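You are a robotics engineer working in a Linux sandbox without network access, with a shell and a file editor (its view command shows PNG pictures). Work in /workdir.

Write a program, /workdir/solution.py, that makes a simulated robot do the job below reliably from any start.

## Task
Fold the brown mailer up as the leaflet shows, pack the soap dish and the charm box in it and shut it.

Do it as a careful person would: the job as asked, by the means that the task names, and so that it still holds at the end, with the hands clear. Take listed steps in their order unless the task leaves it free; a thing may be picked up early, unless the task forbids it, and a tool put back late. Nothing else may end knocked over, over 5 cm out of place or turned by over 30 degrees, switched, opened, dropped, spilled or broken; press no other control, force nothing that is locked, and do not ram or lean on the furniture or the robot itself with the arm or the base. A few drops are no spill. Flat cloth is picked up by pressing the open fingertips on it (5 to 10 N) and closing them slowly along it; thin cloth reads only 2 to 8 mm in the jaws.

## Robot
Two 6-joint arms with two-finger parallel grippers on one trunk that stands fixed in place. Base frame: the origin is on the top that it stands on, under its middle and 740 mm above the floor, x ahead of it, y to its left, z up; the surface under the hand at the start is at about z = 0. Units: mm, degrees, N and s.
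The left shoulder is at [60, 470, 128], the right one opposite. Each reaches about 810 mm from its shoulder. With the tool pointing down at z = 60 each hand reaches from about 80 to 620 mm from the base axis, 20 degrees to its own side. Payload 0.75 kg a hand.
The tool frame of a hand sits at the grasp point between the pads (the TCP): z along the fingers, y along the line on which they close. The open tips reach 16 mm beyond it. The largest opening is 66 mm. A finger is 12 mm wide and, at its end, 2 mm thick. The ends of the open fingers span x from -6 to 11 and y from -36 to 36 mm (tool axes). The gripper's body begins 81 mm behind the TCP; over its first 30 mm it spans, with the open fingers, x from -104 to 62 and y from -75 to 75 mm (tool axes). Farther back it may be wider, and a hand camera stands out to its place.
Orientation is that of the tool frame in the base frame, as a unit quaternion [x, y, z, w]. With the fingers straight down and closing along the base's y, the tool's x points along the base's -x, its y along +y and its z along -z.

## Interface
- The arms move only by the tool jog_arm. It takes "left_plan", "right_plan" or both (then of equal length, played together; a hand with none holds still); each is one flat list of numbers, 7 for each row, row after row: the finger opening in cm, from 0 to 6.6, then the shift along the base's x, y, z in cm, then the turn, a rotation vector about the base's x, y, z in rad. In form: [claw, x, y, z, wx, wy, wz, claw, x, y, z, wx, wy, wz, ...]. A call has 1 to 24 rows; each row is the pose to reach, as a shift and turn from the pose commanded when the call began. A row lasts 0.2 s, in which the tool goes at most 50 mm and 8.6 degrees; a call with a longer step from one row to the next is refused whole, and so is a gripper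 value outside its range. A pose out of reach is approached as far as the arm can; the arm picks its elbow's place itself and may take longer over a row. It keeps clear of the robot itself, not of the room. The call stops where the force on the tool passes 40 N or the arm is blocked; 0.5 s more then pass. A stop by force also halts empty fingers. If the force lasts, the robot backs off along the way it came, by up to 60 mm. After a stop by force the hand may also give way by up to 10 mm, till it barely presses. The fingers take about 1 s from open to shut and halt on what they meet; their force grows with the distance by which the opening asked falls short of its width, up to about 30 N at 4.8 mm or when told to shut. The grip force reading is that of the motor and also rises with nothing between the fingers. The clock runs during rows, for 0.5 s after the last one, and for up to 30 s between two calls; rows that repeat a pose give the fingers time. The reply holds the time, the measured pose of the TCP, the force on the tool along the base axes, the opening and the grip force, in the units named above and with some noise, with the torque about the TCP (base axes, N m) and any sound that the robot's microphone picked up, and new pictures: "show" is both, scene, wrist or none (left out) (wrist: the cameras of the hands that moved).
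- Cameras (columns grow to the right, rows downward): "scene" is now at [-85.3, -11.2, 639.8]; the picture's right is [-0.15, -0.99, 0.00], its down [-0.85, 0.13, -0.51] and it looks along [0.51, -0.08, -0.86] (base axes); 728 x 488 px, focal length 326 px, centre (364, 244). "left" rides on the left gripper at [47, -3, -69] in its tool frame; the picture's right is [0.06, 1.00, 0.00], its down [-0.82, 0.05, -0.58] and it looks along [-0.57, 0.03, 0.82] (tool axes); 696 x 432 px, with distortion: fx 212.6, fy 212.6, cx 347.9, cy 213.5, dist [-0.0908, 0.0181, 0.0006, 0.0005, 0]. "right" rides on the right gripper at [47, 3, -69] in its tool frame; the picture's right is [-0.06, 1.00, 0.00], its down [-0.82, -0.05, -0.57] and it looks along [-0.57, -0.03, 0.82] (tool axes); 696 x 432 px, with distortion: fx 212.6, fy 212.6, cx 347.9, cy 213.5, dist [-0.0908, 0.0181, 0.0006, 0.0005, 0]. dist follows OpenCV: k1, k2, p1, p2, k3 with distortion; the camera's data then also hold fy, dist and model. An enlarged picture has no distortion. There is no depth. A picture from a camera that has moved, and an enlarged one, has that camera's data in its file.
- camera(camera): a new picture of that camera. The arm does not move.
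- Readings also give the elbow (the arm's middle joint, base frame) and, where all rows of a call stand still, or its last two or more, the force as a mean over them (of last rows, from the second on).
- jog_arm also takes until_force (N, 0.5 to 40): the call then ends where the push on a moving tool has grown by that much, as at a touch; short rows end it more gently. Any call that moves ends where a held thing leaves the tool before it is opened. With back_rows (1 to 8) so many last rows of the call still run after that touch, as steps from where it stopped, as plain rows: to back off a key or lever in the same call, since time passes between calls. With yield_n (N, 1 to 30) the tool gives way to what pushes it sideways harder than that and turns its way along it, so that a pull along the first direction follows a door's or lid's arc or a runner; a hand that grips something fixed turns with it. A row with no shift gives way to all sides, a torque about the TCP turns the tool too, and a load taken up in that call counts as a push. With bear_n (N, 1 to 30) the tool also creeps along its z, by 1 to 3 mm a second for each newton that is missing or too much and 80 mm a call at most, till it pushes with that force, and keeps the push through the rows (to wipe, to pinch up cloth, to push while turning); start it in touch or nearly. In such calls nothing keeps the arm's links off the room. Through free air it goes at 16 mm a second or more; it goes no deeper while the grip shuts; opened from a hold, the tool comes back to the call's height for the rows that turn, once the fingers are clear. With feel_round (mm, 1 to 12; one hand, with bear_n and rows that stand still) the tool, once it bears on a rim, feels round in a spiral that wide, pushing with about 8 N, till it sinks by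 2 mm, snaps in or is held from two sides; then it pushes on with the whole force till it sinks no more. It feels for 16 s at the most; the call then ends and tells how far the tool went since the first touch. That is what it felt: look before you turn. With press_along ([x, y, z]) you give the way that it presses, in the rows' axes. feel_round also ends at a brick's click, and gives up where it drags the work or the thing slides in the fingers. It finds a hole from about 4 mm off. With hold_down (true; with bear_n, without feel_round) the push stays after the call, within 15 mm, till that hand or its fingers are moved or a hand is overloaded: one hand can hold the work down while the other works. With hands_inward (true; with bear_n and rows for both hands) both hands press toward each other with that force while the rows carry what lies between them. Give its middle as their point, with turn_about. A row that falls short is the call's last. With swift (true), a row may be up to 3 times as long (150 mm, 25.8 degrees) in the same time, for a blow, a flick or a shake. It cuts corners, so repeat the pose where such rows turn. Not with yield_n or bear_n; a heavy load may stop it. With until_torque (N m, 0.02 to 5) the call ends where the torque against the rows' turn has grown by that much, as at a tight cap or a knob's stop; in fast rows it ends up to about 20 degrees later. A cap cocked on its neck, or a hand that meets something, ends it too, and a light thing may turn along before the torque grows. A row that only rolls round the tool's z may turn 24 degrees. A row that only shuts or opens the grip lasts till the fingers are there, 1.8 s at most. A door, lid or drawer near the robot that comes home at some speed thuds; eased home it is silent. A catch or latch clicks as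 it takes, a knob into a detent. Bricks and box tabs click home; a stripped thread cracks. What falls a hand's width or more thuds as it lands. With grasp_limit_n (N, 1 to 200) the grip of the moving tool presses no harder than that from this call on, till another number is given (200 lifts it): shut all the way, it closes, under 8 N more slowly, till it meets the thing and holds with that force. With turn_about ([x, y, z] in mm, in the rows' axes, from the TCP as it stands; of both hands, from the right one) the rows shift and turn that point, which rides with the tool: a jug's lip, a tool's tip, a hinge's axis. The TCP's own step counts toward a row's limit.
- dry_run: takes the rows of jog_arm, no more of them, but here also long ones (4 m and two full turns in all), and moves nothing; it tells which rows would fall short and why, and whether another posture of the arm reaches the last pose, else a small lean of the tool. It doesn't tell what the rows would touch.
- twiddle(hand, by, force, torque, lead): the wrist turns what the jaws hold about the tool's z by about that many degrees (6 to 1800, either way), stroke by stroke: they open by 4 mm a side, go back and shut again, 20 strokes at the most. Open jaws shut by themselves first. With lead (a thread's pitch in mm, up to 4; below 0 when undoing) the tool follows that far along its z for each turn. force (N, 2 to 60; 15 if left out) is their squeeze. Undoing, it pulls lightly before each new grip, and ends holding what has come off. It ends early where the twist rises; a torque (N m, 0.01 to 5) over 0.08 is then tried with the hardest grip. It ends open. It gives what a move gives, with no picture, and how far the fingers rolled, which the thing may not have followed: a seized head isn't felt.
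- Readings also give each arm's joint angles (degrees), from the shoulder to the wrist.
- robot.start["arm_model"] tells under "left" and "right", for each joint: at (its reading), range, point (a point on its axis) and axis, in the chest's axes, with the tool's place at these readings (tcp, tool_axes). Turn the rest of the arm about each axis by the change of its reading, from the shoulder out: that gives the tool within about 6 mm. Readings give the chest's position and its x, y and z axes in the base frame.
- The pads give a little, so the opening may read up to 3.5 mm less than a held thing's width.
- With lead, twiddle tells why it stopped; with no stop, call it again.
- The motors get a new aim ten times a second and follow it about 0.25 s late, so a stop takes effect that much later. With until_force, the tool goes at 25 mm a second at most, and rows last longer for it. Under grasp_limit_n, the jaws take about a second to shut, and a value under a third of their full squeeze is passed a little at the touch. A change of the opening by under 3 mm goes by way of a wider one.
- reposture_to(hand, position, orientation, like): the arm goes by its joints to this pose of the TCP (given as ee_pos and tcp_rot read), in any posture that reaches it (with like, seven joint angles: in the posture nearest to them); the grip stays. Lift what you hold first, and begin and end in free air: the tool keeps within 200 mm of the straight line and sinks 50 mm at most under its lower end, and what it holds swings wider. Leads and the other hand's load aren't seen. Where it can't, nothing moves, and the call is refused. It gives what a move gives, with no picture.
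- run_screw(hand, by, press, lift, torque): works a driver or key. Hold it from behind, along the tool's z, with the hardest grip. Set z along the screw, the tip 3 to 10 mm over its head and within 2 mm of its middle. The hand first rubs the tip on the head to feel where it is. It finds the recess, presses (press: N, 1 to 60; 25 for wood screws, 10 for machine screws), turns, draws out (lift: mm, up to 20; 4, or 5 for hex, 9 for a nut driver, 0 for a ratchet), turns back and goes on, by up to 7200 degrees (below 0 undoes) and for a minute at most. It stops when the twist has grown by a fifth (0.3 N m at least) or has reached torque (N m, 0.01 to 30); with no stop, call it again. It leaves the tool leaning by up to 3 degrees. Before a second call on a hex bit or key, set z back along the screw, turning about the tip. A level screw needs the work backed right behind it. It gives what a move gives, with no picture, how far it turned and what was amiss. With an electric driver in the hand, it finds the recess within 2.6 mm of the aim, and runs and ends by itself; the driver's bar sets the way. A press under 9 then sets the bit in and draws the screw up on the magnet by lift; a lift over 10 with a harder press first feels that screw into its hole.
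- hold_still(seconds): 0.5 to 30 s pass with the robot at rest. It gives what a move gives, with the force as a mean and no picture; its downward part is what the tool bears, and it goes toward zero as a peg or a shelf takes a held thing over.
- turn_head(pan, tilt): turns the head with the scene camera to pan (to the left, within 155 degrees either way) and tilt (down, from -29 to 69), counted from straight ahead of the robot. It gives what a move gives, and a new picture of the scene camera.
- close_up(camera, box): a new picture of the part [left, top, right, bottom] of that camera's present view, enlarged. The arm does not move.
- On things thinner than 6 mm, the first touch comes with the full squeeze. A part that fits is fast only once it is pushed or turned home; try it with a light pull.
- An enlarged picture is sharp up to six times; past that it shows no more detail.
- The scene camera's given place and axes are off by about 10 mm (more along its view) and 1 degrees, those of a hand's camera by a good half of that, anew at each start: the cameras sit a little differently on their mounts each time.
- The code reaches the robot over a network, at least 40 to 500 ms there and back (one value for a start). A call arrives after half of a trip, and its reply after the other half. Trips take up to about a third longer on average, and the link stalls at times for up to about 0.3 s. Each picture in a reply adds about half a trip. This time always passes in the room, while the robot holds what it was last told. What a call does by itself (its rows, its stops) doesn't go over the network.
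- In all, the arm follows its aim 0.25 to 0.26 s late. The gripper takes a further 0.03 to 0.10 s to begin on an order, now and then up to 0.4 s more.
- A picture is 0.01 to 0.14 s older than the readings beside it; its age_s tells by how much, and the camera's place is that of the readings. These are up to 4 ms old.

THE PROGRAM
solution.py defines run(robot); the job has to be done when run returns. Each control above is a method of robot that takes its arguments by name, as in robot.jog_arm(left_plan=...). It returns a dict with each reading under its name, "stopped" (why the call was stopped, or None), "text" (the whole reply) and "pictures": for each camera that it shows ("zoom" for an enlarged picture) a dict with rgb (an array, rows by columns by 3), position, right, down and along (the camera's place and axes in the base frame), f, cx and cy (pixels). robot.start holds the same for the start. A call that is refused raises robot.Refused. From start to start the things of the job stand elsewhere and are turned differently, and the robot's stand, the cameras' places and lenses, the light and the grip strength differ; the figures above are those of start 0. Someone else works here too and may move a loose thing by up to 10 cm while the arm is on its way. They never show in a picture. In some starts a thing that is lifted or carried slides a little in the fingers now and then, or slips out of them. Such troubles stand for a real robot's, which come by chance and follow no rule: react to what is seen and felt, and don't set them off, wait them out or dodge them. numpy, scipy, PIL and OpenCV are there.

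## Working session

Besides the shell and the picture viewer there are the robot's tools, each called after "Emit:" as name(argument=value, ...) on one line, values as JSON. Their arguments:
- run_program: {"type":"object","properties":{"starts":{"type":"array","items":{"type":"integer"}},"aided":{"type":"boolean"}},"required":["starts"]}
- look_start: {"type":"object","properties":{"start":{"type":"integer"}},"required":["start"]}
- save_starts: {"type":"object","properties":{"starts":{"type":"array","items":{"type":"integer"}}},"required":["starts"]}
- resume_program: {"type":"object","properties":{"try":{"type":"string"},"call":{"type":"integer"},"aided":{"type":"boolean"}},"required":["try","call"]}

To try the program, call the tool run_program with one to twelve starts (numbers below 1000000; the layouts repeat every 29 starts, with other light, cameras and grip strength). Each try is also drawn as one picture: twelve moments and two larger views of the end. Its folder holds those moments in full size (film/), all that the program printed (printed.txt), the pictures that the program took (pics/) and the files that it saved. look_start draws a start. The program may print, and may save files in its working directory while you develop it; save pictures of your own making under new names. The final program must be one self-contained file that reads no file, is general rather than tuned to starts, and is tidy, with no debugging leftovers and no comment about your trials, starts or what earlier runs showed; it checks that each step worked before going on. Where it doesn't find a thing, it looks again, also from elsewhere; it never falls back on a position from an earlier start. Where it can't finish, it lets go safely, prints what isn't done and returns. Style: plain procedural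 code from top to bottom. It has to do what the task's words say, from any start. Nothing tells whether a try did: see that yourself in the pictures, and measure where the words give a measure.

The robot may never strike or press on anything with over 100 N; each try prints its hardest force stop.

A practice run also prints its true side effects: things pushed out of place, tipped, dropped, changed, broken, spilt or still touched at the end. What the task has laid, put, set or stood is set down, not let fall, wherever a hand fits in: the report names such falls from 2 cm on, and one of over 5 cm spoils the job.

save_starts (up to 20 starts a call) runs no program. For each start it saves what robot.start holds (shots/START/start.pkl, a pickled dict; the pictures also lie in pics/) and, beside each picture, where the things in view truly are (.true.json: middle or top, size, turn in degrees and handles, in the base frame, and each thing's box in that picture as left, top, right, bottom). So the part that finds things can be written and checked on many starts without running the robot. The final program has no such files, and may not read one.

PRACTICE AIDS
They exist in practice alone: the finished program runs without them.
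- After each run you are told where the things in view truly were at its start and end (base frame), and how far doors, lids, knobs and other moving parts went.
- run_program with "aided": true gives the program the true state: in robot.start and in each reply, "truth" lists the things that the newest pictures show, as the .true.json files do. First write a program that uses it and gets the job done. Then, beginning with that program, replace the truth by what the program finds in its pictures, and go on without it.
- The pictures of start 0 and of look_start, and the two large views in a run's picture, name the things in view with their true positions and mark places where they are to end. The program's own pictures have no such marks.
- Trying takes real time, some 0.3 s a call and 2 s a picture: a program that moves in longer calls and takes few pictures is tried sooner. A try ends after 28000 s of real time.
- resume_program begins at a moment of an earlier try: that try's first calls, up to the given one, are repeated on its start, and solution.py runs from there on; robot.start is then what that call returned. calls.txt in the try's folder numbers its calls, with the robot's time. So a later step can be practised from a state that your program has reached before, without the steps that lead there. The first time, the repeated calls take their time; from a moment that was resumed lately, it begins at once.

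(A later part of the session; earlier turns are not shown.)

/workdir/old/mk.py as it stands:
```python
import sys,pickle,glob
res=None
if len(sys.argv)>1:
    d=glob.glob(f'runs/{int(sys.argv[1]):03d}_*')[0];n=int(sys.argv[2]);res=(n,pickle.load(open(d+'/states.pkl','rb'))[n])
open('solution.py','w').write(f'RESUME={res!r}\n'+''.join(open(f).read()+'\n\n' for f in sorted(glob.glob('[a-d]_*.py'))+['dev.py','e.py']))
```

```bash
cd /workdir && ls && wc -l *.py && cat lg.sh && cat mk.py
```

```text
a_motion.py
b_vision.py
c_find.py
c_track.py
c_wares.py
d_fold.py
d_pack.py
d_shut.py
d_zmain.py
dev.py
e.py
fake.py
fit1.py
fit2.py
fit3.py
last.sh
lg.sh
lib.py
lib0.py
log.txt
m.py
mk.py
old
pics
rect0.py
runs
shots
solution.py
start0
t1.py
t10.py
t11.py
t12.py
t2.py
t3.py
t4.py
t5.py
t6.py
t7.py
t8.py
t9.py
tl.py
v
   247 a_motion.py
   129 b_vision.py
   178 c_find.py
   116 c_track.py
    27 c_wares.py
   406 d_fold.py
   149 d_pack.py
   120 d_shut.py
    17 d_zmain.py
    50 dev.py
     8 e.py
    40 fake.py
    21 fit1.py
    22 fit2.py
    24 fit3.py
    22 lib.py
   125 lib0.py
    14 m.py
    12 mk.py
    21 rect0.py
  1458 solution.py
    21 t1.py
    12 t10.py
    14 t11.py
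    12 t12.py
    18 t2.py
    36 t3.py
    14 t4.py
     6 t5.py
    11 t6.py
    14 t7.py
    19 t8.py
    17 t9.py
    19 tl.py
  3419 total
#!/bin/bash
# lg.sh RUN START from to  : compact log
sed -n "/${3:-.}/,/${4:-NEVER}/p" runs/$(printf %03d $1)_start$2/log.txt | sed -E 's/ +/ /g; s/\[ /[/g; s/ \]/]/g; s/locate (\[[^]]*\] \[[^]]*\]).*\| true/loc \1/; s/ [0-9]{2}:[0-9:]+$//; s/(l|r)(fe|be|ow)=(-13|90|89) //g' | cut -c1-${W:-190}
# python3 mk.py            : dev build of the whole job
# python3 mk.py RUN CALL   : dev build resuming, with run() from e.py
# python3 mk.py final      : tidy build
import sys,pickle,glob,re
src=''.join(open(f).read().rstrip('\n')+'\n\n\n' for f in sorted(glob.glob('[a-d]_*.py')))
if sys.argv[1:]==['final']:
    src=''.join(l for l in src.splitlines(True) if not re.match(r'\s*(st|mark|note|extra|report)\(|\s*robot = begin',l))
    open('solution.py','w').write(src.rstrip('\n')+'\n')
elif sys.argv[1:]:
    d=glob.glob(f'runs/{int(sys.argv[1]):03d}_*')[0];n=int(sys.argv[2]);res=(n,pickle.load(open(d+'/states.pkl','rb'))[n])
    open('solution.py','w').write(f'RESUME={res!r}\n'+src+open('dev.py').read()+'\n'+open('e.py').read())
else: open('solution.py','w').write('RESUME=None\n'+src+open('dev.py').read())
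```

```bash
cd /workdir && cat a_motion.py c_track.py
```

```text
import numpy as np
import cv2
from scipy.ndimage import map_coordinates
from scipy.spatial import cKDTree
from scipy.spatial.transform import Rotation

HANDS = ('left', 'right')
SHOULDER = {'left': np.array([60., 470., 128.]), 'right': np.array([60., -470., 128.])}
STIFFNESS = np.array([43., 265., 227., 78., 37., 10.4])    # of the joints, N m/rad
SAG = np.array([0., .43, .45, 0., .1, 0.])                 # of the joints under their own weight, degrees
STICK = np.array([.28, .48, .48, .12, .15, .33])           # how far friction keeps them behind, degrees
DOWN = np.diag([-1., 1., -1.])
UP = np.array([0., 0., 1.])
TIP = np.array([2.5, 0., 16.])                             # from the TCP to the middle of the fingertips
SPREAD = np.array([0., .515, 0.])                          # from there to a fingertip, for each mm of opening
S = {}                                                     # all that the program knows


class Trouble(Exception):
    """The job cannot go on."""


class Hitch(Exception):
    """A try at a step went wrong."""


# ---------------------------------------------------------------- arm model

def turn(x=0., y=0., z=0.):
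    """Rotation matrix of a rotation vector in degrees."""
    return Rotation.from_rotvec(np.radians([x, y, z])).as_matrix()


def wrap(angle):
    return (angle + 180.) % 360. - 180.


def inverse(hand, p, R):
    """Joint angles that put the TCP at p, R."""
    w = p - 199.8 * R[:, 2] - SHOULDER[hand]
    r, d, upper = np.hypot(w[0], w[1]), np.linalg.norm(w), np.hypot(59.55, 300.)
    crank = np.arctan2(59.55, 300.)
    elbow = np.arccos(np.clip((d * d - upper ** 2 - 9e4) / (600. * upper), -1, 1)) + crank
    lift = np.arctan2(r, w[2]) - np.arccos(np.clip((upper ** 2 + d * d - 9e4) / (2 * upper * d), -1, 1)) - crank
    q = np.degrees([np.arctan2(w[1], w[0]), lift, elbow])
    Q = (turn(z=q[0]) @ turn(y=q[1] + q[2])).T @ R
    wrist = [np.arctan2(Q[1, 2], Q[0, 2]), np.arccos(np.clip(Q[2, 2], -1, 1)), np.arctan2(Q[2, 1], -Q[2, 0])]
    return np.r_[q, np.degrees(wrist)]


def forward(hand, q):
    """Place and axes of the TCP, and the Jacobian there (m, rad)."""
    waist = turn(z=q[0])
    upper = waist @ turn(y=q[1])
    fore = upper @ turn(y=q[2])
    rolled = fore @ turn(z=q[3])
    R = rolled @ turn(y=q[4]) @ turn(z=q[5])
    shoulder = SHOULDER[hand]
    elbow = shoulder + upper @ [59.55, 0., 300.]
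    wrist = elbow + 300. * fore[:, 2]
    p = wrist + 199.8 * R[:, 2]
    axes = np.array([waist[:, 2], waist[:, 1], waist[:, 1], fore[:, 2], rolled[:, 1], R[:, 2]])
    points = np.array([shoulder, shoulder, elbow, wrist, wrist, wrist])
    return p, R, np.vstack([np.cross(axes, p - points).T / 1000., axes.T])


def joints(hand):
    """Joint angles as the motors read them."""
    r = S['last']
    return inverse(hand, np.array(r[hand + '_ee_pos']), Rotation.from_quat(r[hand + '_tcp_rot']).as_matrix())


def true_pose(hand, q, errors):
    """Where the tool truly is. errors: of the six joints, of the shoulder's place, and of the camera's seat."""
    p, R, _ = forward(hand, q + errors[:6])
    return p + errors[6:9], R


def reading(hand):
    return true_pose(hand, joints(hand), S[hand]['errors'])


def axes_of(aim):
    """Tool axes of an aim: rolled about the vertical, then swung away from it."""
    return turn(*aim['swing']) @ turn(z=aim['roll']) @ DOWN


def lever(aim):
    """From the TCP to the fingertip that the aim is about."""
    return axes_of(aim) @ (TIP + SPREAD * aim['finger'] * aim['grip'])


def swing_and_roll(R, guess):
    """The swing and the roll, nearest to a guess, that give these tool axes."""
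    axis = np.cross([0., 0., -1.], R[:, 2])
    swing = np.degrees(axis / max(np.linalg.norm(axis), 1e-9) * np.arccos(np.clip(-R[2, 2], -1, 1)))
    flat = turn(*-swing) @ R @ DOWN
    return swing, guess + wrap(np.degrees(np.arctan2(flat[1, 0], flat[0, 0])) - guess)


def adopt(hand):
    """Take the measured pose as the aim."""
    (p, R), q, arm = reading(hand), joints(hand), S[hand]
    swing, roll = swing_and_roll(R, q[0] - q[5] - q[3] * np.cos(np.radians(q[4])))
    grip = arm['aim']['grip'] if 'aim' in arm else min(66., S['last'][hand + '_width'])
    arm.update(aim=dict(at=p + R @ TIP, swing=swing, roll=roll, grip=grip, finger=0, push=np.zeros(3), shut=0), q=q)


def resync(hand):
    """After a stop, the robot holds the measured pose."""
    adopt(hand)
    S[hand].update(way=np.zeros(6), sent=forward(hand, joints(hand) - S[hand]['sag'])[:2])


def joints_for(hand, aim):
    errors = S[hand]['errors']
    return inverse(hand, aim['at'] - lever(aim) - errors[6:9], axes_of(aim)) - errors[:6]


def command(hand, aim):
    """The pose to command so that the soft, sticky joints come to the aim and push as asked."""
    arm, q = S[hand], joints_for(hand, aim)
    arm['way'] = np.clip(arm['way'] + wrap(q - arm['q']) / .15, -1, 1)
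    arm['q'] = q
    torque = forward(hand, q)[2].T @ np.r_[aim['push'], np.cross(lever(aim) / 1000., aim['push'])]
    return forward(hand, q - arm['sag'] + STICK * arm['way'] + np.degrees(torque / STIFFNESS))[:2]


def send(rows, **options):
    """Play rows of (place, axes, opening) for both hands. False if they fell short or the grip lost its hold."""
    for first in range(0, len(rows['left']), 24):
        plans = {}
        for hand in HANDS:
            p0, R0 = S[hand]['sent']
            plans[hand + '_plan'] = [float(v) for p, R, grip in rows[hand][first:first + 24] for v in
                                     (grip / 10, *(p - p0) / 10, *Rotation.from_matrix(R @ R0.T).as_rotvec())]
        S['last'] = S['robot'].jog_arm(**plans, **options)
        S['clicks'] += S['last']['text'].count('click')
        if S['last']['stopped'] or 'short' in S['last']['text']:
            extra(S['last'])
            for hand in HANDS:
                resync(hand)
            if S['last']['stopped'] and 'left the tool' not in S['last']['text']:
                raise Hitch('a hand was stopped')
            return False
        for hand in HANDS:
            S[hand]['sent'] = rows[hand][first:first + 24][-1][:2]
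    return True


def move(paths, step=30., wait=0, **options):
    """Move along lists of aims, one list a hand, played side by side. step is in mm a row."""
    rows = {hand: [] for hand in HANDS}
    for k in range(max(len(path) for path in paths.values())):
        legs, count = {}, 1
        for hand in HANDS:
            old = dict(S[hand]['aim'])
            new = {**old, **(paths[hand][k] if k < len(paths.get(hand, ())) else {})}
            shift = lever({**old, 'finger': new['finger']}) - lever(old)
            old.update(at=old['at'] + shift, finger=new['finger'])
            if k >= len(paths.get(hand, ())) or 'at' not in paths[hand][k]:
                new['at'] = old['at']
            angle = np.linalg.norm(new['swing'] - old['swing']) + abs(new['roll'] - old['roll'])
            count = max(count, np.linalg.norm(new['at'] - old['at']) / step, angle / 6.,
                        np.linalg.norm(new['push'] - old['push']) / 3., abs(new['grip'] - old['grip']) / 12.)
            legs[hand] = old, new
        count = int(np.ceil(count))
        for hand, (old, new) in legs.items():
            for i in range(1, count + 1):
                aim = {key: old[key] + (new[key] - old[key]) * i / count for key in new}
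                rows[hand].append((*command(hand, aim), 0. if new['shut'] else aim['grip']))
            S[hand]['aim'] = new
    for hand in HANDS:
        rows[hand] += rows[hand][-1:] * wait
    return send(rows, **options)


def settle(*hands, within=1.2):
    """Bring hands that are in free air closer to their aims, by learning how their joints sag here."""
    for _ in range(2):
        off = [hand for hand in hands if np.linalg.norm(miss(hand)) > within]
        for hand in off:
            arm = S[hand]
            error = np.clip(wrap(joints(hand) - arm['q']), -1.5, 1.5)
            arm['sag'] = arm['sag'] + error
            arm['way'] = np.where(abs(error) > .08, -np.sign(error), arm['way'])
        if off:
            move({hand: [{}] for hand in off}, wait=1)


def miss(hand):
    """From the aim to where the aimed fingertip is."""
    (p, R), now = reading(hand), S[hand]['aim']
    return p + R @ (TIP + SPREAD * now['finger'] * now['grip']) - now['at']


# ---------------------------------------------------------------- aims in the mailer's frame

def side(hand):
    """+1 for the hand on the mailer's +x side, -1 for the other."""
    return 1 if (turn(z=S['yaw'])[1, 0] > 0) == (hand == 'left') else -1


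def side_axes(hand):
    """Columns: outward to this hand's side, toward the lid, up."""
    return turn(z=S['yaw']) * [side(hand), 1, 1]


def aim(hand, at=None, lean=None, mount=None, grip=None, finger=None, push=None, axes=None, shut=None):
    """An aim in the hand's side axes, from the middle of the mailer's floor.

    lean: degrees that the hand leans outward and toward the lid. mount: the way that the tool's -x points,
    0 inward, 90 to the lid, -90 to the front. finger: +1 or -1 to aim with the finger that lies toward the lid
    or the front at mount 0 (inward or outward at mount -90), 0 for the middle. push: the force to exert.
    """
    M, out = side_axes(hand), {}
    handed = side(hand)
    if at is not None:
        out['at'] = S['centre'] + M @ at
    if lean is not None:
        out['swing'] = np.cross([0., 0., 1.], M @ [lean[0], lean[1], 0.])
    natural = -90. if hand == 'left' else 90.
    if axes is not None:
        z, x = -M @ axes[0], -M @ axes[1]
        out['swing'], out['roll'] = swing_and_roll(np.c_[x, np.cross(z, x), z], natural / 2)
    if mount is not None:
        out['roll'] = natural + wrap(S['yaw'] + 90. + 90. * handed - natural) - handed * mount
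    if grip is not None:
        out['grip'] = float(grip)
    if finger is not None:
        out['finger'] = -handed * finger
    if push is not None:
        out['push'] = M @ push
    if shut is not None:
        out['shut'] = shut
    return out


def fingertip(hand):
    """Where the readings put the aimed fingertip, in the hand's side axes."""
    p, R = reading(hand)
    offset = TIP + SPREAD * S[hand]['aim']['finger'] * S['last'][hand + '_width']
    return side_axes(hand).T @ (p + R @ offset - S['centre'])


def force(hand):
    return side_axes(hand).T @ S['last'][hand + '_wrist_force']
# ---------------------------------------------------------------- following the mailer as it is folded

def mirrored(half):
    return list(half) + [(-x, y) for x, y in half[::-1]]


def panel_table():
    """For each panel of the blank: the panel it hangs on, a point of its hinge, the way out from it, its outline."""
    panels = {'front': ('floor', (0, -56.5), (0, -1), mirrored(HALF[:5] + [(85., -56.5)])),
              'back': ('floor', (0, 56.5), (0, 1), mirrored([(85., 56.5), (85., 116.)])),
              'lid': ('back', (0, 115.6), (0, 1), mirrored([(78., 115.), (78., 224.6)])),
              'tuck': ('lid', (0, 224.6), (0, 1), mirrored([(72.5, 224.)] + LID[13:]))}
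    for s in (1, -1):
        inner = [(154., 53.6)] + SIDE[3:]
        for name, parent, hinge, outline in (
                ('wing', 'lid', 76.4, LID[2:11]), ('back ear', 'back', 85., EAR + [(85., 113.6)]),
                ('front ear', 'front', 85., [(x, -y) for x, y in EAR + [(85., 113.6)]]),
                ('outer', 'floor', 88.3, [(87., 58.2), (148., 58.2), (148., -58.2), (87., -58.2)]),
                ('top', ('outer', s), 147.3, [(147., 53.8), (155., 53.8), (155., -53.8), (147., -53.8)]),
                ('inner', ('top', s), 154.2, inner + [(x, -y) for x, y in inner[::-1]])):
            panels[name, s] = parent, (s * hinge, 0), (s, 0), np.array(outline) * [s, 1]
    return panels


PANELS = panel_table()
FLOOR = np.array(mirrored([(88.3, -56.5), (88.3, 56.5)]))


def faces(angles):
    """Both faces of every panel, as polygons in the mailer's frame, with the creases at these angles."""
    frames, outlines = {'floor': (np.eye(3), 1.6 * UP)}, {'floor': FLOOR}
    for name, (parent, hinge, out, outline) in PANELS.items():
        (R, p), bend, hinge = frames[parent], turn(*angles[name] * np.cross([*out, 0.], UP)), np.array([*hinge, 0.])
        frames[name], outlines[name] = (R @ bend, p + R @ (hinge - bend @ hinge)), np.array(outline)
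    return [outlines[name] @ R.T[:2] + p + z * R[:, 2] for name, (R, p) in frames.items() for z in (-1.4, 1.4)]


def sighting(camera):
    """A new picture without its distortion: where it shows card, and where it shows anything but the robot."""
    picture, view = look(camera)
    K, dist = lens(picture)
    rgb = cv2.undistort(picture['rgb'], K, dist)
    card = card_mask(rgb)
    dark = cv2.morphologyEx(np.uint8((rgb.max(2) < 90) & ~card), cv2.MORPH_OPEN, np.ones((3, 3)))
    return dict(view=view, K=K, card=np.float32(card), valid=np.float32(cv2.dilate(dark, np.ones((5, 5))) == 0))


def shadow(sight, pose, polygons, shrink):
    """The mailer's silhouette in a picture, made smaller by this factor."""
    height, width = (int(size // shrink) for size in sight['card'].shape)
    place, axes = sight['view']
    local = (np.vstack(polygons) @ turn(z=pose[2]).T + [pose[0], pose[1], 0.] - place) @ axes
    local[:, 2] = np.maximum(local[:, 2], 10.)
    pixels = np.int32(np.rint(16 * (((local / local[:, 2:] @ sight['K'].T)[:, :2] + .5) * 2 / shrink - .5)))
    image, first = np.zeros((2 * height, 2 * width), np.uint8), 0
    for polygon in polygons:
        cv2.fillPoly(image, [pixels[first:first + len(polygon)]], 255, shift=4)
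        first += len(polygon)
    return np.float32(cv2.resize(image, (width, height), interpolation=cv2.INTER_AREA)) / 255


def shrunk(sight, key, shrink):
    if (key, shrink) not in sight:
        height, width = (size // shrink for size in sight[key].shape)
        sight[key, shrink] = cv2.resize(sight[key][:height * shrink, :width * shrink], (width, height),
                                        interpolation=cv2.INTER_AREA)
    return sight[key, shrink]


def differences(sights, pose, polygons, shrink):
    return [(shadow(sight, pose, polygons, shrink) - shrunk(sight, 'card', shrink)) * shrunk(sight, 'valid', shrink)
            for sight in sights]


def mismatch(sights, pose, polygons, shrink):
    """The number of pixels in which the silhouette and the pictures disagree."""
    return sum(abs(d).sum() for d in differences(sights, pose, polygons, shrink)) * shrink ** 2


def fit_mailer(sights, pose, angles, loose):
    """The pose and the crease angles that fit the pictures. loose: how far those creases may be off, in degrees."""
    names, polygons = [name for name in PANELS if angles[name] or name in loose], faces(angles)
    steps = [np.array([x, y, yaw]) for x in range(-120, 121, 20) for y in range(-120, 121, 20)
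             for yaw in range(-30, 31, 10)]
    pose = pose + min(steps, key=lambda step: mismatch(sights[:1], pose + step, polygons, 4) + 3 * abs(step).sum())
    for name in loose:
        if loose[name] > 20:
            angles = min(({**angles, name: angle} for angle in np.arange(0., 111., 10.)),
                         key=lambda bent: mismatch(sights, pose, faces(bent), 4))
    spread = np.array([20., 20., 10.] + [loose.get(name, 3.) for name in names])
    prior = np.r_[pose, [angles[name] for name in names]]

    def misses(x, shrink):
        bent = faces({**angles, **dict(zip(names, x[3:]))})
        return np.concatenate([cv2.GaussianBlur(d, (0, 0), 1.5).ravel() for d in differences(sights, x, bent, shrink)])
    x = prior.copy()
    for shrink in (8, 8, 4, 4, 4, 2, 2, 2, 1, 1):
        r, nudges = misses(x, shrink), shrink * np.r_[1., 1., .5, np.full(len(names), 1.5)]
        J = np.array([(misses(x + d, shrink) - misses(x - d, shrink)) / 2 / d.sum() for d in np.diag(nudges)])
        w = .5 / shrink / (1 + (r / .4) ** 2) ** 2
        x -= np.linalg.solve((J * w) @ J.T + np.diag(spread ** -2), (J * w) @ r + (x - prior) / spread ** 2)
    return x[:3], {**angles, **dict(zip(names, x[3:]))}


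def stand_clear():
    """Take both hands off to the sides, where their cameras see the mailer."""
    move({hand: [aim(hand, (225, -45, 125), (24, -14), -90, 0, 0, (0, 0, 0))] for hand in HANDS}, step=40, wait=1)


def locate(loose=()):
    """Look at the mailer and bring its pose up to date. Gives the angles that its creases are seen at."""
    S['sights'] = [sighting(camera) for camera in ('scene',) + HANDS]
    pose, angles = fit_mailer(S['sights'], pose_now(), S['angles'], dict(loose))
    report(pose, angles, loose)
    set_frame(pose)
    return angles
```

```bash
cd /workdir && cat d_fold.py
```

```text
# ---------------------------------------------------------------- folding

BENCH = np.array([235., 0., 90.])                          # where both hands reach all round the mailer


def other(hand):
    return HANDS[1 - HANDS.index(hand)]


def polar(angle):
    return np.array([np.cos(np.radians(angle)), np.sin(np.radians(angle))])


def go(hand, *aims, **options):
    """Move one hand through aims, each given as the keywords of aim."""
    return move({hand: [aim(hand, **one) for one in aims]}, **options)


def away():
    """+1 if the lid lies away from the robot, -1 if toward it."""
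    return 1 if wrap(S['yaw']) < 0 else -1


def dwell(seconds):
    """Give a crease time to set."""
    S['last'] = S['robot'].hold_still(seconds=seconds)


def gripping(hand):
    """Whether the shut fingers have card between them."""
    return 1 < S['last'][hand + '_width'] < 6


def close_on_card(hand):
    go(hand, dict(grip=0, push=(0, 0, 0)), wait=3)
    st('grip')
    if not gripping(hand):
        raise Hitch('a flap could not be gripped')


def hold(hand, u, y, lean, mount=0, push=12., over=70.):
    """Press the shut fingers on the card, to keep the mailer in its place."""
    go(hand, dict(at=(u, y, over), lean=lean, mount=mount, grip=0, finger=0), dict(at=(u, y, 14)), step=40)
    go(hand, dict(at=(u, y, 5)), dict(push=(0, 0, -push)), step=5)


def unhold(hand, by=(0, 0, 65)):
    at = fingertip(hand)
    go(hand, dict(push=(0, 0, 0)), dict(at=at + 15 * UP), dict(at=at + by))


def slide(goal):
    """Drag the blank to a pose, with a fingertip of each hand pressed on it."""
    for _ in range(4):
        start = pose_now()
        change = np.r_[goal[:2] - start[:2], wrap(goal[2] - start[2])]
        if np.hypot(*change[:2]) < 7 and abs(change[2]) < 3:
            return
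        move({hand: [aim(hand, (160, -8, 70), (25, 0), -90, 0, 0), aim(hand, (128, -8, 13))] for hand in HANDS}, step=40)
        move({hand: [aim(hand, (128, -8, 4.5), push=(0, 0, -5))] for hand in HANDS}, step=5)
        st('down')
        paths = {hand: [] for hand in HANDS}
        for part in (.25, .5, .75, 1.):
            set_frame(start + part * change)
            for hand in HANDS:
                one = aim(hand, (128, -8, 4.5), (25, 0), -90)
                one['push'] = np.r_[1.5 * change[:2] / max(np.hypot(*change[:2]), 10), -5.]
                paths[hand].append(one)
        move(paths, step=12)
        st('slid')
        move({hand: [aim(hand, push=(0, 0, 0)), aim(hand, (140, -8, 30)), aim(hand, (190, -20, 80))] for hand in HANDS})
        stand_clear()
        locate()


def flap_at(hinge, out, mount, length):
    """A flat flap: a point of its hinge, the way out to its edge, and the way along the hinge that a hand faces."""
    return dict(root=np.r_[hinge, 2.], out=np.r_[out, 0.], mount=np.r_[mount, 0.], length=length)


def ray(flap, angle):
    return polar(angle) @ [flap['out'], UP]


def posture(flap, angle, skew):
    """The axes of a hand that lies in the flap's plane at this angle, skewed along the hinge."""
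    c, s = polar(skew)
    return c * ray(flap, angle) + s * flap['mount'], c * flap['mount'] - s * ray(flap, angle)


def pry(hand, flap, skew, under=0., angle=38., press=7.5):
    """Press a finger's pad on the edge of a flat flap and carry the edge along its arc. False if it got away.

    under: how far the finger can reach below the flap, where that juts out over the table's edge."""
    root, out, radius = flap['root'] - (.5 + under) * UP, flap['out'], flap['length'] + .5
    before, down = root + (radius + 7) * out, UP * (under == 0)
    go(hand, dict(at=before + 50 * UP, axes=posture(flap, 72 - .6 * under, skew), grip=40 + 1.5 * under, finger=-np.cross(flap['mount'], out)[2]),
       dict(at=before + 10 * down), step=40)
    settle(hand)
    go(hand, dict(at=before, push=-5 * down), dict(at=root + radius * out, push=-6 * down),
       dict(push=-press * out - 6 * down), step=4)
    st('edge')
    radius = np.clip((fingertip(hand) - root) @ out, radius - 3, radius + 3)
    go(hand, *[dict(at=root + radius * ray(flap, a), push=.5 * ray(flap, a + 90) - press * (1 + a / 70) * ray(flap, a))
               for a in np.linspace(0, angle, 5)], step=4)
    st('arc')
    return (fingertip(hand) - root) @ ray(flap, angle) > radius - 4


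def take_edge(hand, flap, angle, skew):
    """Grip a flap that stands up at this angle."""
    axes = posture(flap, np.clip(angle, 55, 105), skew)
    go(hand, dict(at=flap['root'] + flap['length'] * ray(flap, angle) + 45 * axes[0], axes=axes, grip=40, finger=0), step=40)
    go(hand, dict(at=flap['root'] + (flap['length'] + 8) * ray(flap, angle)), step=20)
    settle(hand)
    go(hand, dict(at=flap['root'] + (flap['length'] - 24) * ray(flap, angle)), step=12)
    close_on_card(hand)


def slip_under(hand, flap):
    """Slide a finger along the table, under a flap that is off it."""
    edge, out = flap['root'] + flap['length'] * flap['out'], flap['out']
    go(hand, dict(at=edge + 16 * out + 50 * UP, axes=posture(flap, 52, 10), grip=60, finger=-np.cross(flap['mount'], out)[2]),
       dict(at=edge + 14 * out + 8 * UP))
    settle(hand)
    go(hand, dict(at=edge + 6 * out, push=-UP), dict(at=edge - 8 * out, push=-UP - out), step=5, wait=1)
    st('under')
    if (fingertip(hand) - edge) @ out > -3:
        raise Hitch('a finger did not get under a flap')
    go(hand, dict(at=edge - 13 * out))


def tip_up(hand, flap, pivot, pitch, roll):
    """Get a finger under a flat flap while the other hand tips the mailer up, about a pivot, by its front wall."""
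    helper, wall, R = other(hand), flap_at((35, -56.5), (0, -1), (-1, 0), 59.5), turn(y=roll) @ turn(x=-pitch)
    take_edge(helper, wall, S['angles']['front'], -20)
    at, axes = wall['root'] + 35.5 * ray(wall, 90), np.array(posture(wall, 90, -20))
    go(helper, dict(at=pivot + R @ (at - pivot), axes=axes @ R.T), step=6)
    st('tipped')
    slip_under(hand, flap)
    go(helper, dict(at=at, axes=axes, push=-2 * UP), step=6, wait=1)
    go(helper, dict(grip=30, push=(0, 0, 0)), dict(at=at + 55 * UP), step=15)
    st('set down')


def scoop(hand, flap):
    """Lift a flap with the finger that is under it, and grip it at about 52 degrees."""
    go(hand, *[dict(at=flap['root'] + flap['length'] * ray(flap, a) - under * ray(flap, 52), push=-flap['out'], grip=grip)
               for a, under, grip in ((22, 12, 48), (34, 16, 38), (43, 21, 30), (50, 26, 30))], step=5)
    st('scooped')
    close_on_card(hand)


def press_crease(hand, end, following):
    """Press a wall that the other hand holds bent over, so hard that it will rest nearly upright.

    end: +1 for the back wall, -1 for the front one. following: the other hand's aim meanwhile."""
    wall = flap_at((62, end * 56.5), (0, end), (-1, 0), 59.)

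    def on(angle):
        return wall['root'] + 48 * ray(wall, angle) + 2 * ray(wall, angle - 90)
    go(hand, dict(at=on(132) + (70, 10 * end, 60), lean=(22, 14 * (end > 0)), mount=0, grip=0, finger=0),
       dict(at=on(132) + 20 * UP), dict(at=on(137)), step=25)
    move({hand: [aim(hand, on(148), push=17 * ray(wall, 260))], other(hand): [aim(other(hand), **following)]}, step=3)
    st('pressed', 1)
    dwell(8)
    st('dwelt', 1)
    S['angles'].update({('back ear' if end > 0 else 'front ear', s): -13. for s in (1, -1)})
    go(hand, dict(push=(0, 0, 0)), dict(at=on(130) + 20 * UP), dict(at=(200, end * 60, 110)))


def take_front_wall(hand, under):
    """Pry the flat front wall up by its edge, and grip it."""
    helper, wall = other(hand), flap_at((48, -56.5), (0, -1), (-1, 0), 59.5)
    hold(helper, 30, -15, (18, 24), push=18)
    pry(hand, wall, -20, under, press=2.5)
    go(hand, *[dict(at=wall['root'] + 59.5 * ray(wall, a) - deep * ray(wall, 78) + 2 * ray(wall, -8), push=1.5 * ray(wall, a + 90),
                    axes=posture(wall, 78, -12), grip=36) for a, deep in ((52, 14), (66, 20), (78, 25))], step=6)
    st('stood')
    close_on_card(hand)
    unhold(helper, (140, 30, 100))


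def bend_front_wall(hand):
    helper, wall = other(hand), flap_at((48, -56.5), (0, -1), (-1, 0), 59.5)

    def swung(angle, down):
        return dict(at=wall['root'] + 34 * ray(wall, angle), axes=posture(wall, min(angle, 142), -12), finger=0, push=-down * UP)
    go(hand, *[swung(angle, 3) for angle in (95, 110, 125, 137)], step=8)
    st('over')
    press_crease(helper, -1, swung(147, 3))
    go(hand, *[swung(angle, 2) for angle in (135, 120, 105, 92)], dict(grip=36, push=(0, 0, 0)), step=8)
    st('open')


def raise_front_wall(hand, pose, under):
    if S['angles']['front'] > 35:
        take_edge(hand, flap_at((48, -56.5), (0, -1), (-1, 0), 59.5), S['angles']['front'], -12)
    else:
        slide(pose)
        take_front_wall(hand, under)
    mark('front gripped')
    bend_front_wall(hand)
    go(hand, dict(at=(48, -58, 90)))


def wing_aim(wall, wing, pivot, along=66., out=24.):
    """The aim of a hand that holds the wing, with the lid in line with the back wall."""
    r, n = np.r_[0., polar(wall + 2)], np.r_[0., polar(wall + 92)]
    w = polar(wing) @ [(1., 0., 0.), n]
    c, s = polar(pivot)
    up_hand = c * w + s * r
    at = np.r_[76.4, (56.5, 2.) + 59 * polar(wall)] + along * r + (out + 6) * w - 6 * up_hand
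    return dict(at=at, axes=(up_hand, away() * (c * r - s * w)))


def raise_back_wall(hand, pose):
    """Take the lid by a wing and swing it, with the back wall, so far over that the wall stays up."""
    helper = other(hand)
    wing = flap_at((76.4, 181), (1, 0), (0, away()), 50.6)
    slide(pose)
    if S['angles']['wing', side(hand)] > 12:
        hold(helper, 25, 170, (25, -10), push=14, over=100)
        slip_under(hand, wing)
    else:
        tip_up(hand, wing, np.array([62., 277., 0.]), 6, 2.5)
        hold(helper, 25, 170, (25, -10), push=14, over=100)
    scoop(hand, wing)
    unhold(helper, (0, 0, 80))
    hold(helper, 70, -5, (45, 0), 90 * away(), 14, 80)
    mark('gripped')

    def swung(wall, wing, pivot, down):
        return dict(**wing_aim(wall, wing, pivot), finger=0,
                    push=(40 + 1.2 * wall) / 125 * np.r_[0, polar(wall + 90)] - down * np.r_[0, polar(wall)])
    for step in (15, 50, 8, 0), (35, 45, 25, 0), (60, 36, 42, 0), (80, 25, 50, 2), (97, 15, 55, 8):
        go(hand, swung(*step), step=12)
        st(step)
    unhold(helper, (90, 0, 70))
    for wall, wing, down in (115, 0, 5), (135, -20, 3):
        go(hand, dict(**wing_aim(wall, wing, 60), push=-down * UP), step=12)
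        st(wall)
    mark('back over')
    press_crease(helper, 1, dict(**wing_aim(146, -28, 60), push=-2 * UP))
    go(hand, *[wing_aim(wall, wing, 60) for wall, wing in ((130, -22), (115, -14), (100, -8))], step=12)
    st('back')
    go(hand, dict(grip=30, push=(0, 0, 0)), wait=2)
    go(hand, wing_aim(95, -8, 55, along=100, out=80))
    st('free')
    go(hand, dict(at=(220, 40, 170)))


def sweep_ear(hand, end, leans):
    """Push an ear round with the fingertips, low down, so far that it springs back to a right angle.

    end: +1 for the back ear, -1 for the front one. leans: of the hand, at each 30 degrees."""
    def behind(angle, z, gap):
        u, y = 42 * polar(angle) + gap * polar(angle - 90)
        return 85 + u, end * (58.5 - y), z
    go(hand, dict(at=(200, end * 60, 80), lean=(leans[0][0], -20), mount=-90, grip=0, finger=0), dict(at=(170, end * 110, 45), lean=leans[0]),
       dict(at=(122, end * 112, 12)), step=30)
    settle(hand)
    go(hand, dict(at=behind(-15, 11, 14)), step=12)
    for angle, z, lean in zip((10, 30, 60, 90, 120, 149), (11, 14, 19, 20, 20, 17), leans):
        go(hand, dict(at=behind(angle, z, 4), lean=lean), step=10)
    dwell(6)
    st('dwelt', 1)
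    go(hand, dict(at=behind(120, 20, 4), lean=leans[4]), dict(at=behind(90, 20, 8), lean=leans[3]), dict(at=(130, end * 5, 45), lean=(35, -10)), step=15)
    st('ear', 1)


def fold_ears(hand):
    helper = other(hand)
    hold(helper, 112, 0, (25, 0), -90, 20)
    if S['angles']['back ear', side(hand)] < 60:
        sweep_ear(hand, 1, ((52, -3), (52, -3), (46, -12), (33, -25), (20, -28), (10, -30)))
    if S['angles']['front ear', side(hand)] < 60:
        sweep_ear(hand, -1, ((25, -20), (25, -18), (28, -10), (28, 0), (28, 0), (25, 10)))
    unhold(helper, (60, -10, 70))


def square_walls(hand):
    """Push the front wall, and the lid with the back wall, upright again."""
    go(hand, dict(at=(170, -90, 130), lean=(25, -12), mount=-90, grip=0, finger=0), dict(at=(68, -112, 90)), dict(at=(68, -105, 46)),
       dict(at=(68, -70, 46)))
    go(hand, dict(at=(68, -54, 46)), step=5, wait=1)
    st('front', 1)
    go(hand, dict(at=(68, -90, 60)), dict(at=(170, -80, 150), lean=(25, 0)), dict(at=(200, 60, 200)), dict(at=(190, 170, 210)),
       dict(at=(55, 170, 195), lean=(20, 10)), step=40)
    go(hand, dict(at=(55, 100, 200)), dict(at=(55, 44, 200)), step=12, wait=1)
    st('back', 1)
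    go(hand, dict(at=(55, 80, 240)), dict(at=(220, 60, 240), lean=(20, 0)), step=40)


def on_side_flap(wall, roll, along):
    """The point that far along the inner wall, with the outer wall and both top creases bent by these angles."""
    u, z = (88.3, 2.) + 59 * polar(wall) + 6.9 * polar(wall + roll) + along * polar(wall + 2 * roll)
    return np.array([u, -14., z])


def raise_side_wall(hand):
    flap = flap_at((152.5, -10), (1, 0), (0, -1), 59.)
    if S['angles']['inner', side(hand)] > 12:
        hold(other(hand), 22, -20, (20, 0), -90, 20, 95)
        slip_under(hand, flap)
    else:
        tip_up(hand, flap, np.array([212., 58., 0.]), 6, 2)
        hold(other(hand), 22, -20, (20, 0), -90, 20, 95)
    scoop(hand, flap)
    go(hand, *[dict(at=on_side_flap(wall, (slope - wall) / 2, 32), axes=posture(flap, slope, 8), finger=0)
               for wall, slope in ((20, 58), (45, 68), (70, 80), (88, 90))], step=10)
    st('up', 1)
    dwell(3)
    go(hand, dict(at=on_side_flap(60, 8, 32), axes=posture(flap, 76, 8)), dict(grip=40), dict(at=(150, -16, 135)))
    st('free', 1)


def roll_side_wall(hand):
    """Roll the raised flap over the ears with one finger, till the fingers have the double wall between them."""
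    def rolled(wall, roll, lean, grip):
        return dict(at=on_side_flap(wall, roll, 36) + np.insert(2 * polar(wall + 2 * roll - 90), 1, 0), lean=(lean, -14), grip=grip)
    go(hand, dict(at=(190, -14, 125), lean=(27, -14), mount=-90, grip=60, finger=1), dict(at=(175, -14, 90)))
    go(hand, *[rolled(*step) for step in ((58, 11, 27, 60), (82, 12, 27, 60), (88, 22, 27, 60), (89, 34, 27, 60), (89, 45, 25, 54),
                                          (89, 55, 20, 49))], step=10)
    st('rolled', 1)
    unhold(other(hand), (0, 0, 80))
    go(other(hand), dict(at=(200, 0, 110)))
    go(hand, rolled(89, 65, 14, 40), dict(at=(54, -14, 27), lean=(4, -14)), dict(at=(61, -14, 16), lean=(-8, -14), grip=32), step=6)
    st('deep', 1)
    mark('deep')


def seat_side_wall(hand):
    """Squeeze the double wall and draw it down till its tabs click into the slots."""
    def squeeze(grip, z, down=0):
        for _ in range(4):
            if go(hand, dict(at=(90.5, -14, z), lean=(-8, -14), finger=-1, grip=grip, push=(0, 0, -down)), step=3, wait=1):
                return
    S['clicks'] = 0
    for _ in range(3):
        for grip in (24, 17, 9, 12):
            squeeze(grip, 21)
        st('squeezed', 1)
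        squeeze(12, 13, 5)
        st(('seated', S['clicks']), 1)
        if S['clicks'] > 1:
            break
    go(hand, dict(at=(96, -14, 20), grip=24, push=(0, 0, 0)), dict(at=(96, -20, 85), lean=(0, -14)), step=15)
    if S['clicks'] > 0:
        S['angles'].update({('outer', side(hand)): 90., ('top', side(hand)): 85., ('inner', side(hand)): 95., 'front': 88., 'back': 88.})


def fold_side_wall(hand):
    if S['angles']['outer', side(hand)] < 25:
        raise_side_wall(hand)
    else:
        hold(other(hand), 22, -20, (20, 0), -90, 20, 95)
    mark('side up')
    if S['angles']['outer', -side(hand)] < 80:
        square_walls(hand)
    roll_side_wall(hand)
    seat_side_wall(hand)


def let_go():
    """Open both hands and lift them clear."""
    move({hand: [dict(push=np.zeros(3), grip=min(max(S['last'][hand + '_width'], 10.) + 12, 66.), shut=0)] for hand in HANDS}, wait=3)
    move({hand: [dict(at=S[hand]['aim']['at'] - 35 * axes_of(S[hand]['aim'])[:, 2] + 35 * UP)] for hand in HANDS}, step=12)


def fold(what, least, loose, step, *arguments):
    """Repeat a step till the creases in least are seen at these angles or more. loose: the others that it may change."""
    for _ in range(4):
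        try:
            step(*arguments)
        except Hitch as hitch:
            note('HITCH', what, hitch)
            let_go()
        stand_clear()
        names = list(least) + list(loose)
        seen = locate({'front': 6, 'back': 6, **dict.fromkeys(names, 30)})
        S['angles'].update({name: seen[name] for name in names + ['front', 'back']})
        mark(what)
        if all(seen[name] > angle for name, angle in least.items()):
            return
    raise Trouble(f'{what} could not be folded')


def fold_mailer():
    stand_clear()
    edge = table_edge()
    note('edge', edge)
    at_edge = np.array([edge - 47, 0. if edge > 352 else 118 * np.sign(S['centre'][1]), 90.])
    make_room(at_edge)
    mark('room')
    hand = 'left' if at_edge[1] >= 0 else 'right'
    fold('the front wall', {'front': 80}, (), raise_front_wall, hand, at_edge, 7)
    at_edge[0] = max(at_edge[0], 324.) if edge > 352 else at_edge[0]
    fold('the back wall', {'back': 78}, [('wing', side(hand))], raise_back_wall, hand, at_edge)
    make_room(BENCH)
    slide(BENCH)
    mark('slid')
    for hand in 'right', 'left':
        fold('the ears', {('back ear', side(hand)): 60, ('front ear', side(hand)): 60}, (), fold_ears, hand)
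    for hand in HANDS:
        fold('a side wall', {('outer', side(hand)): 80}, [('inner', side(hand))], fold_side_wall, hand)
```

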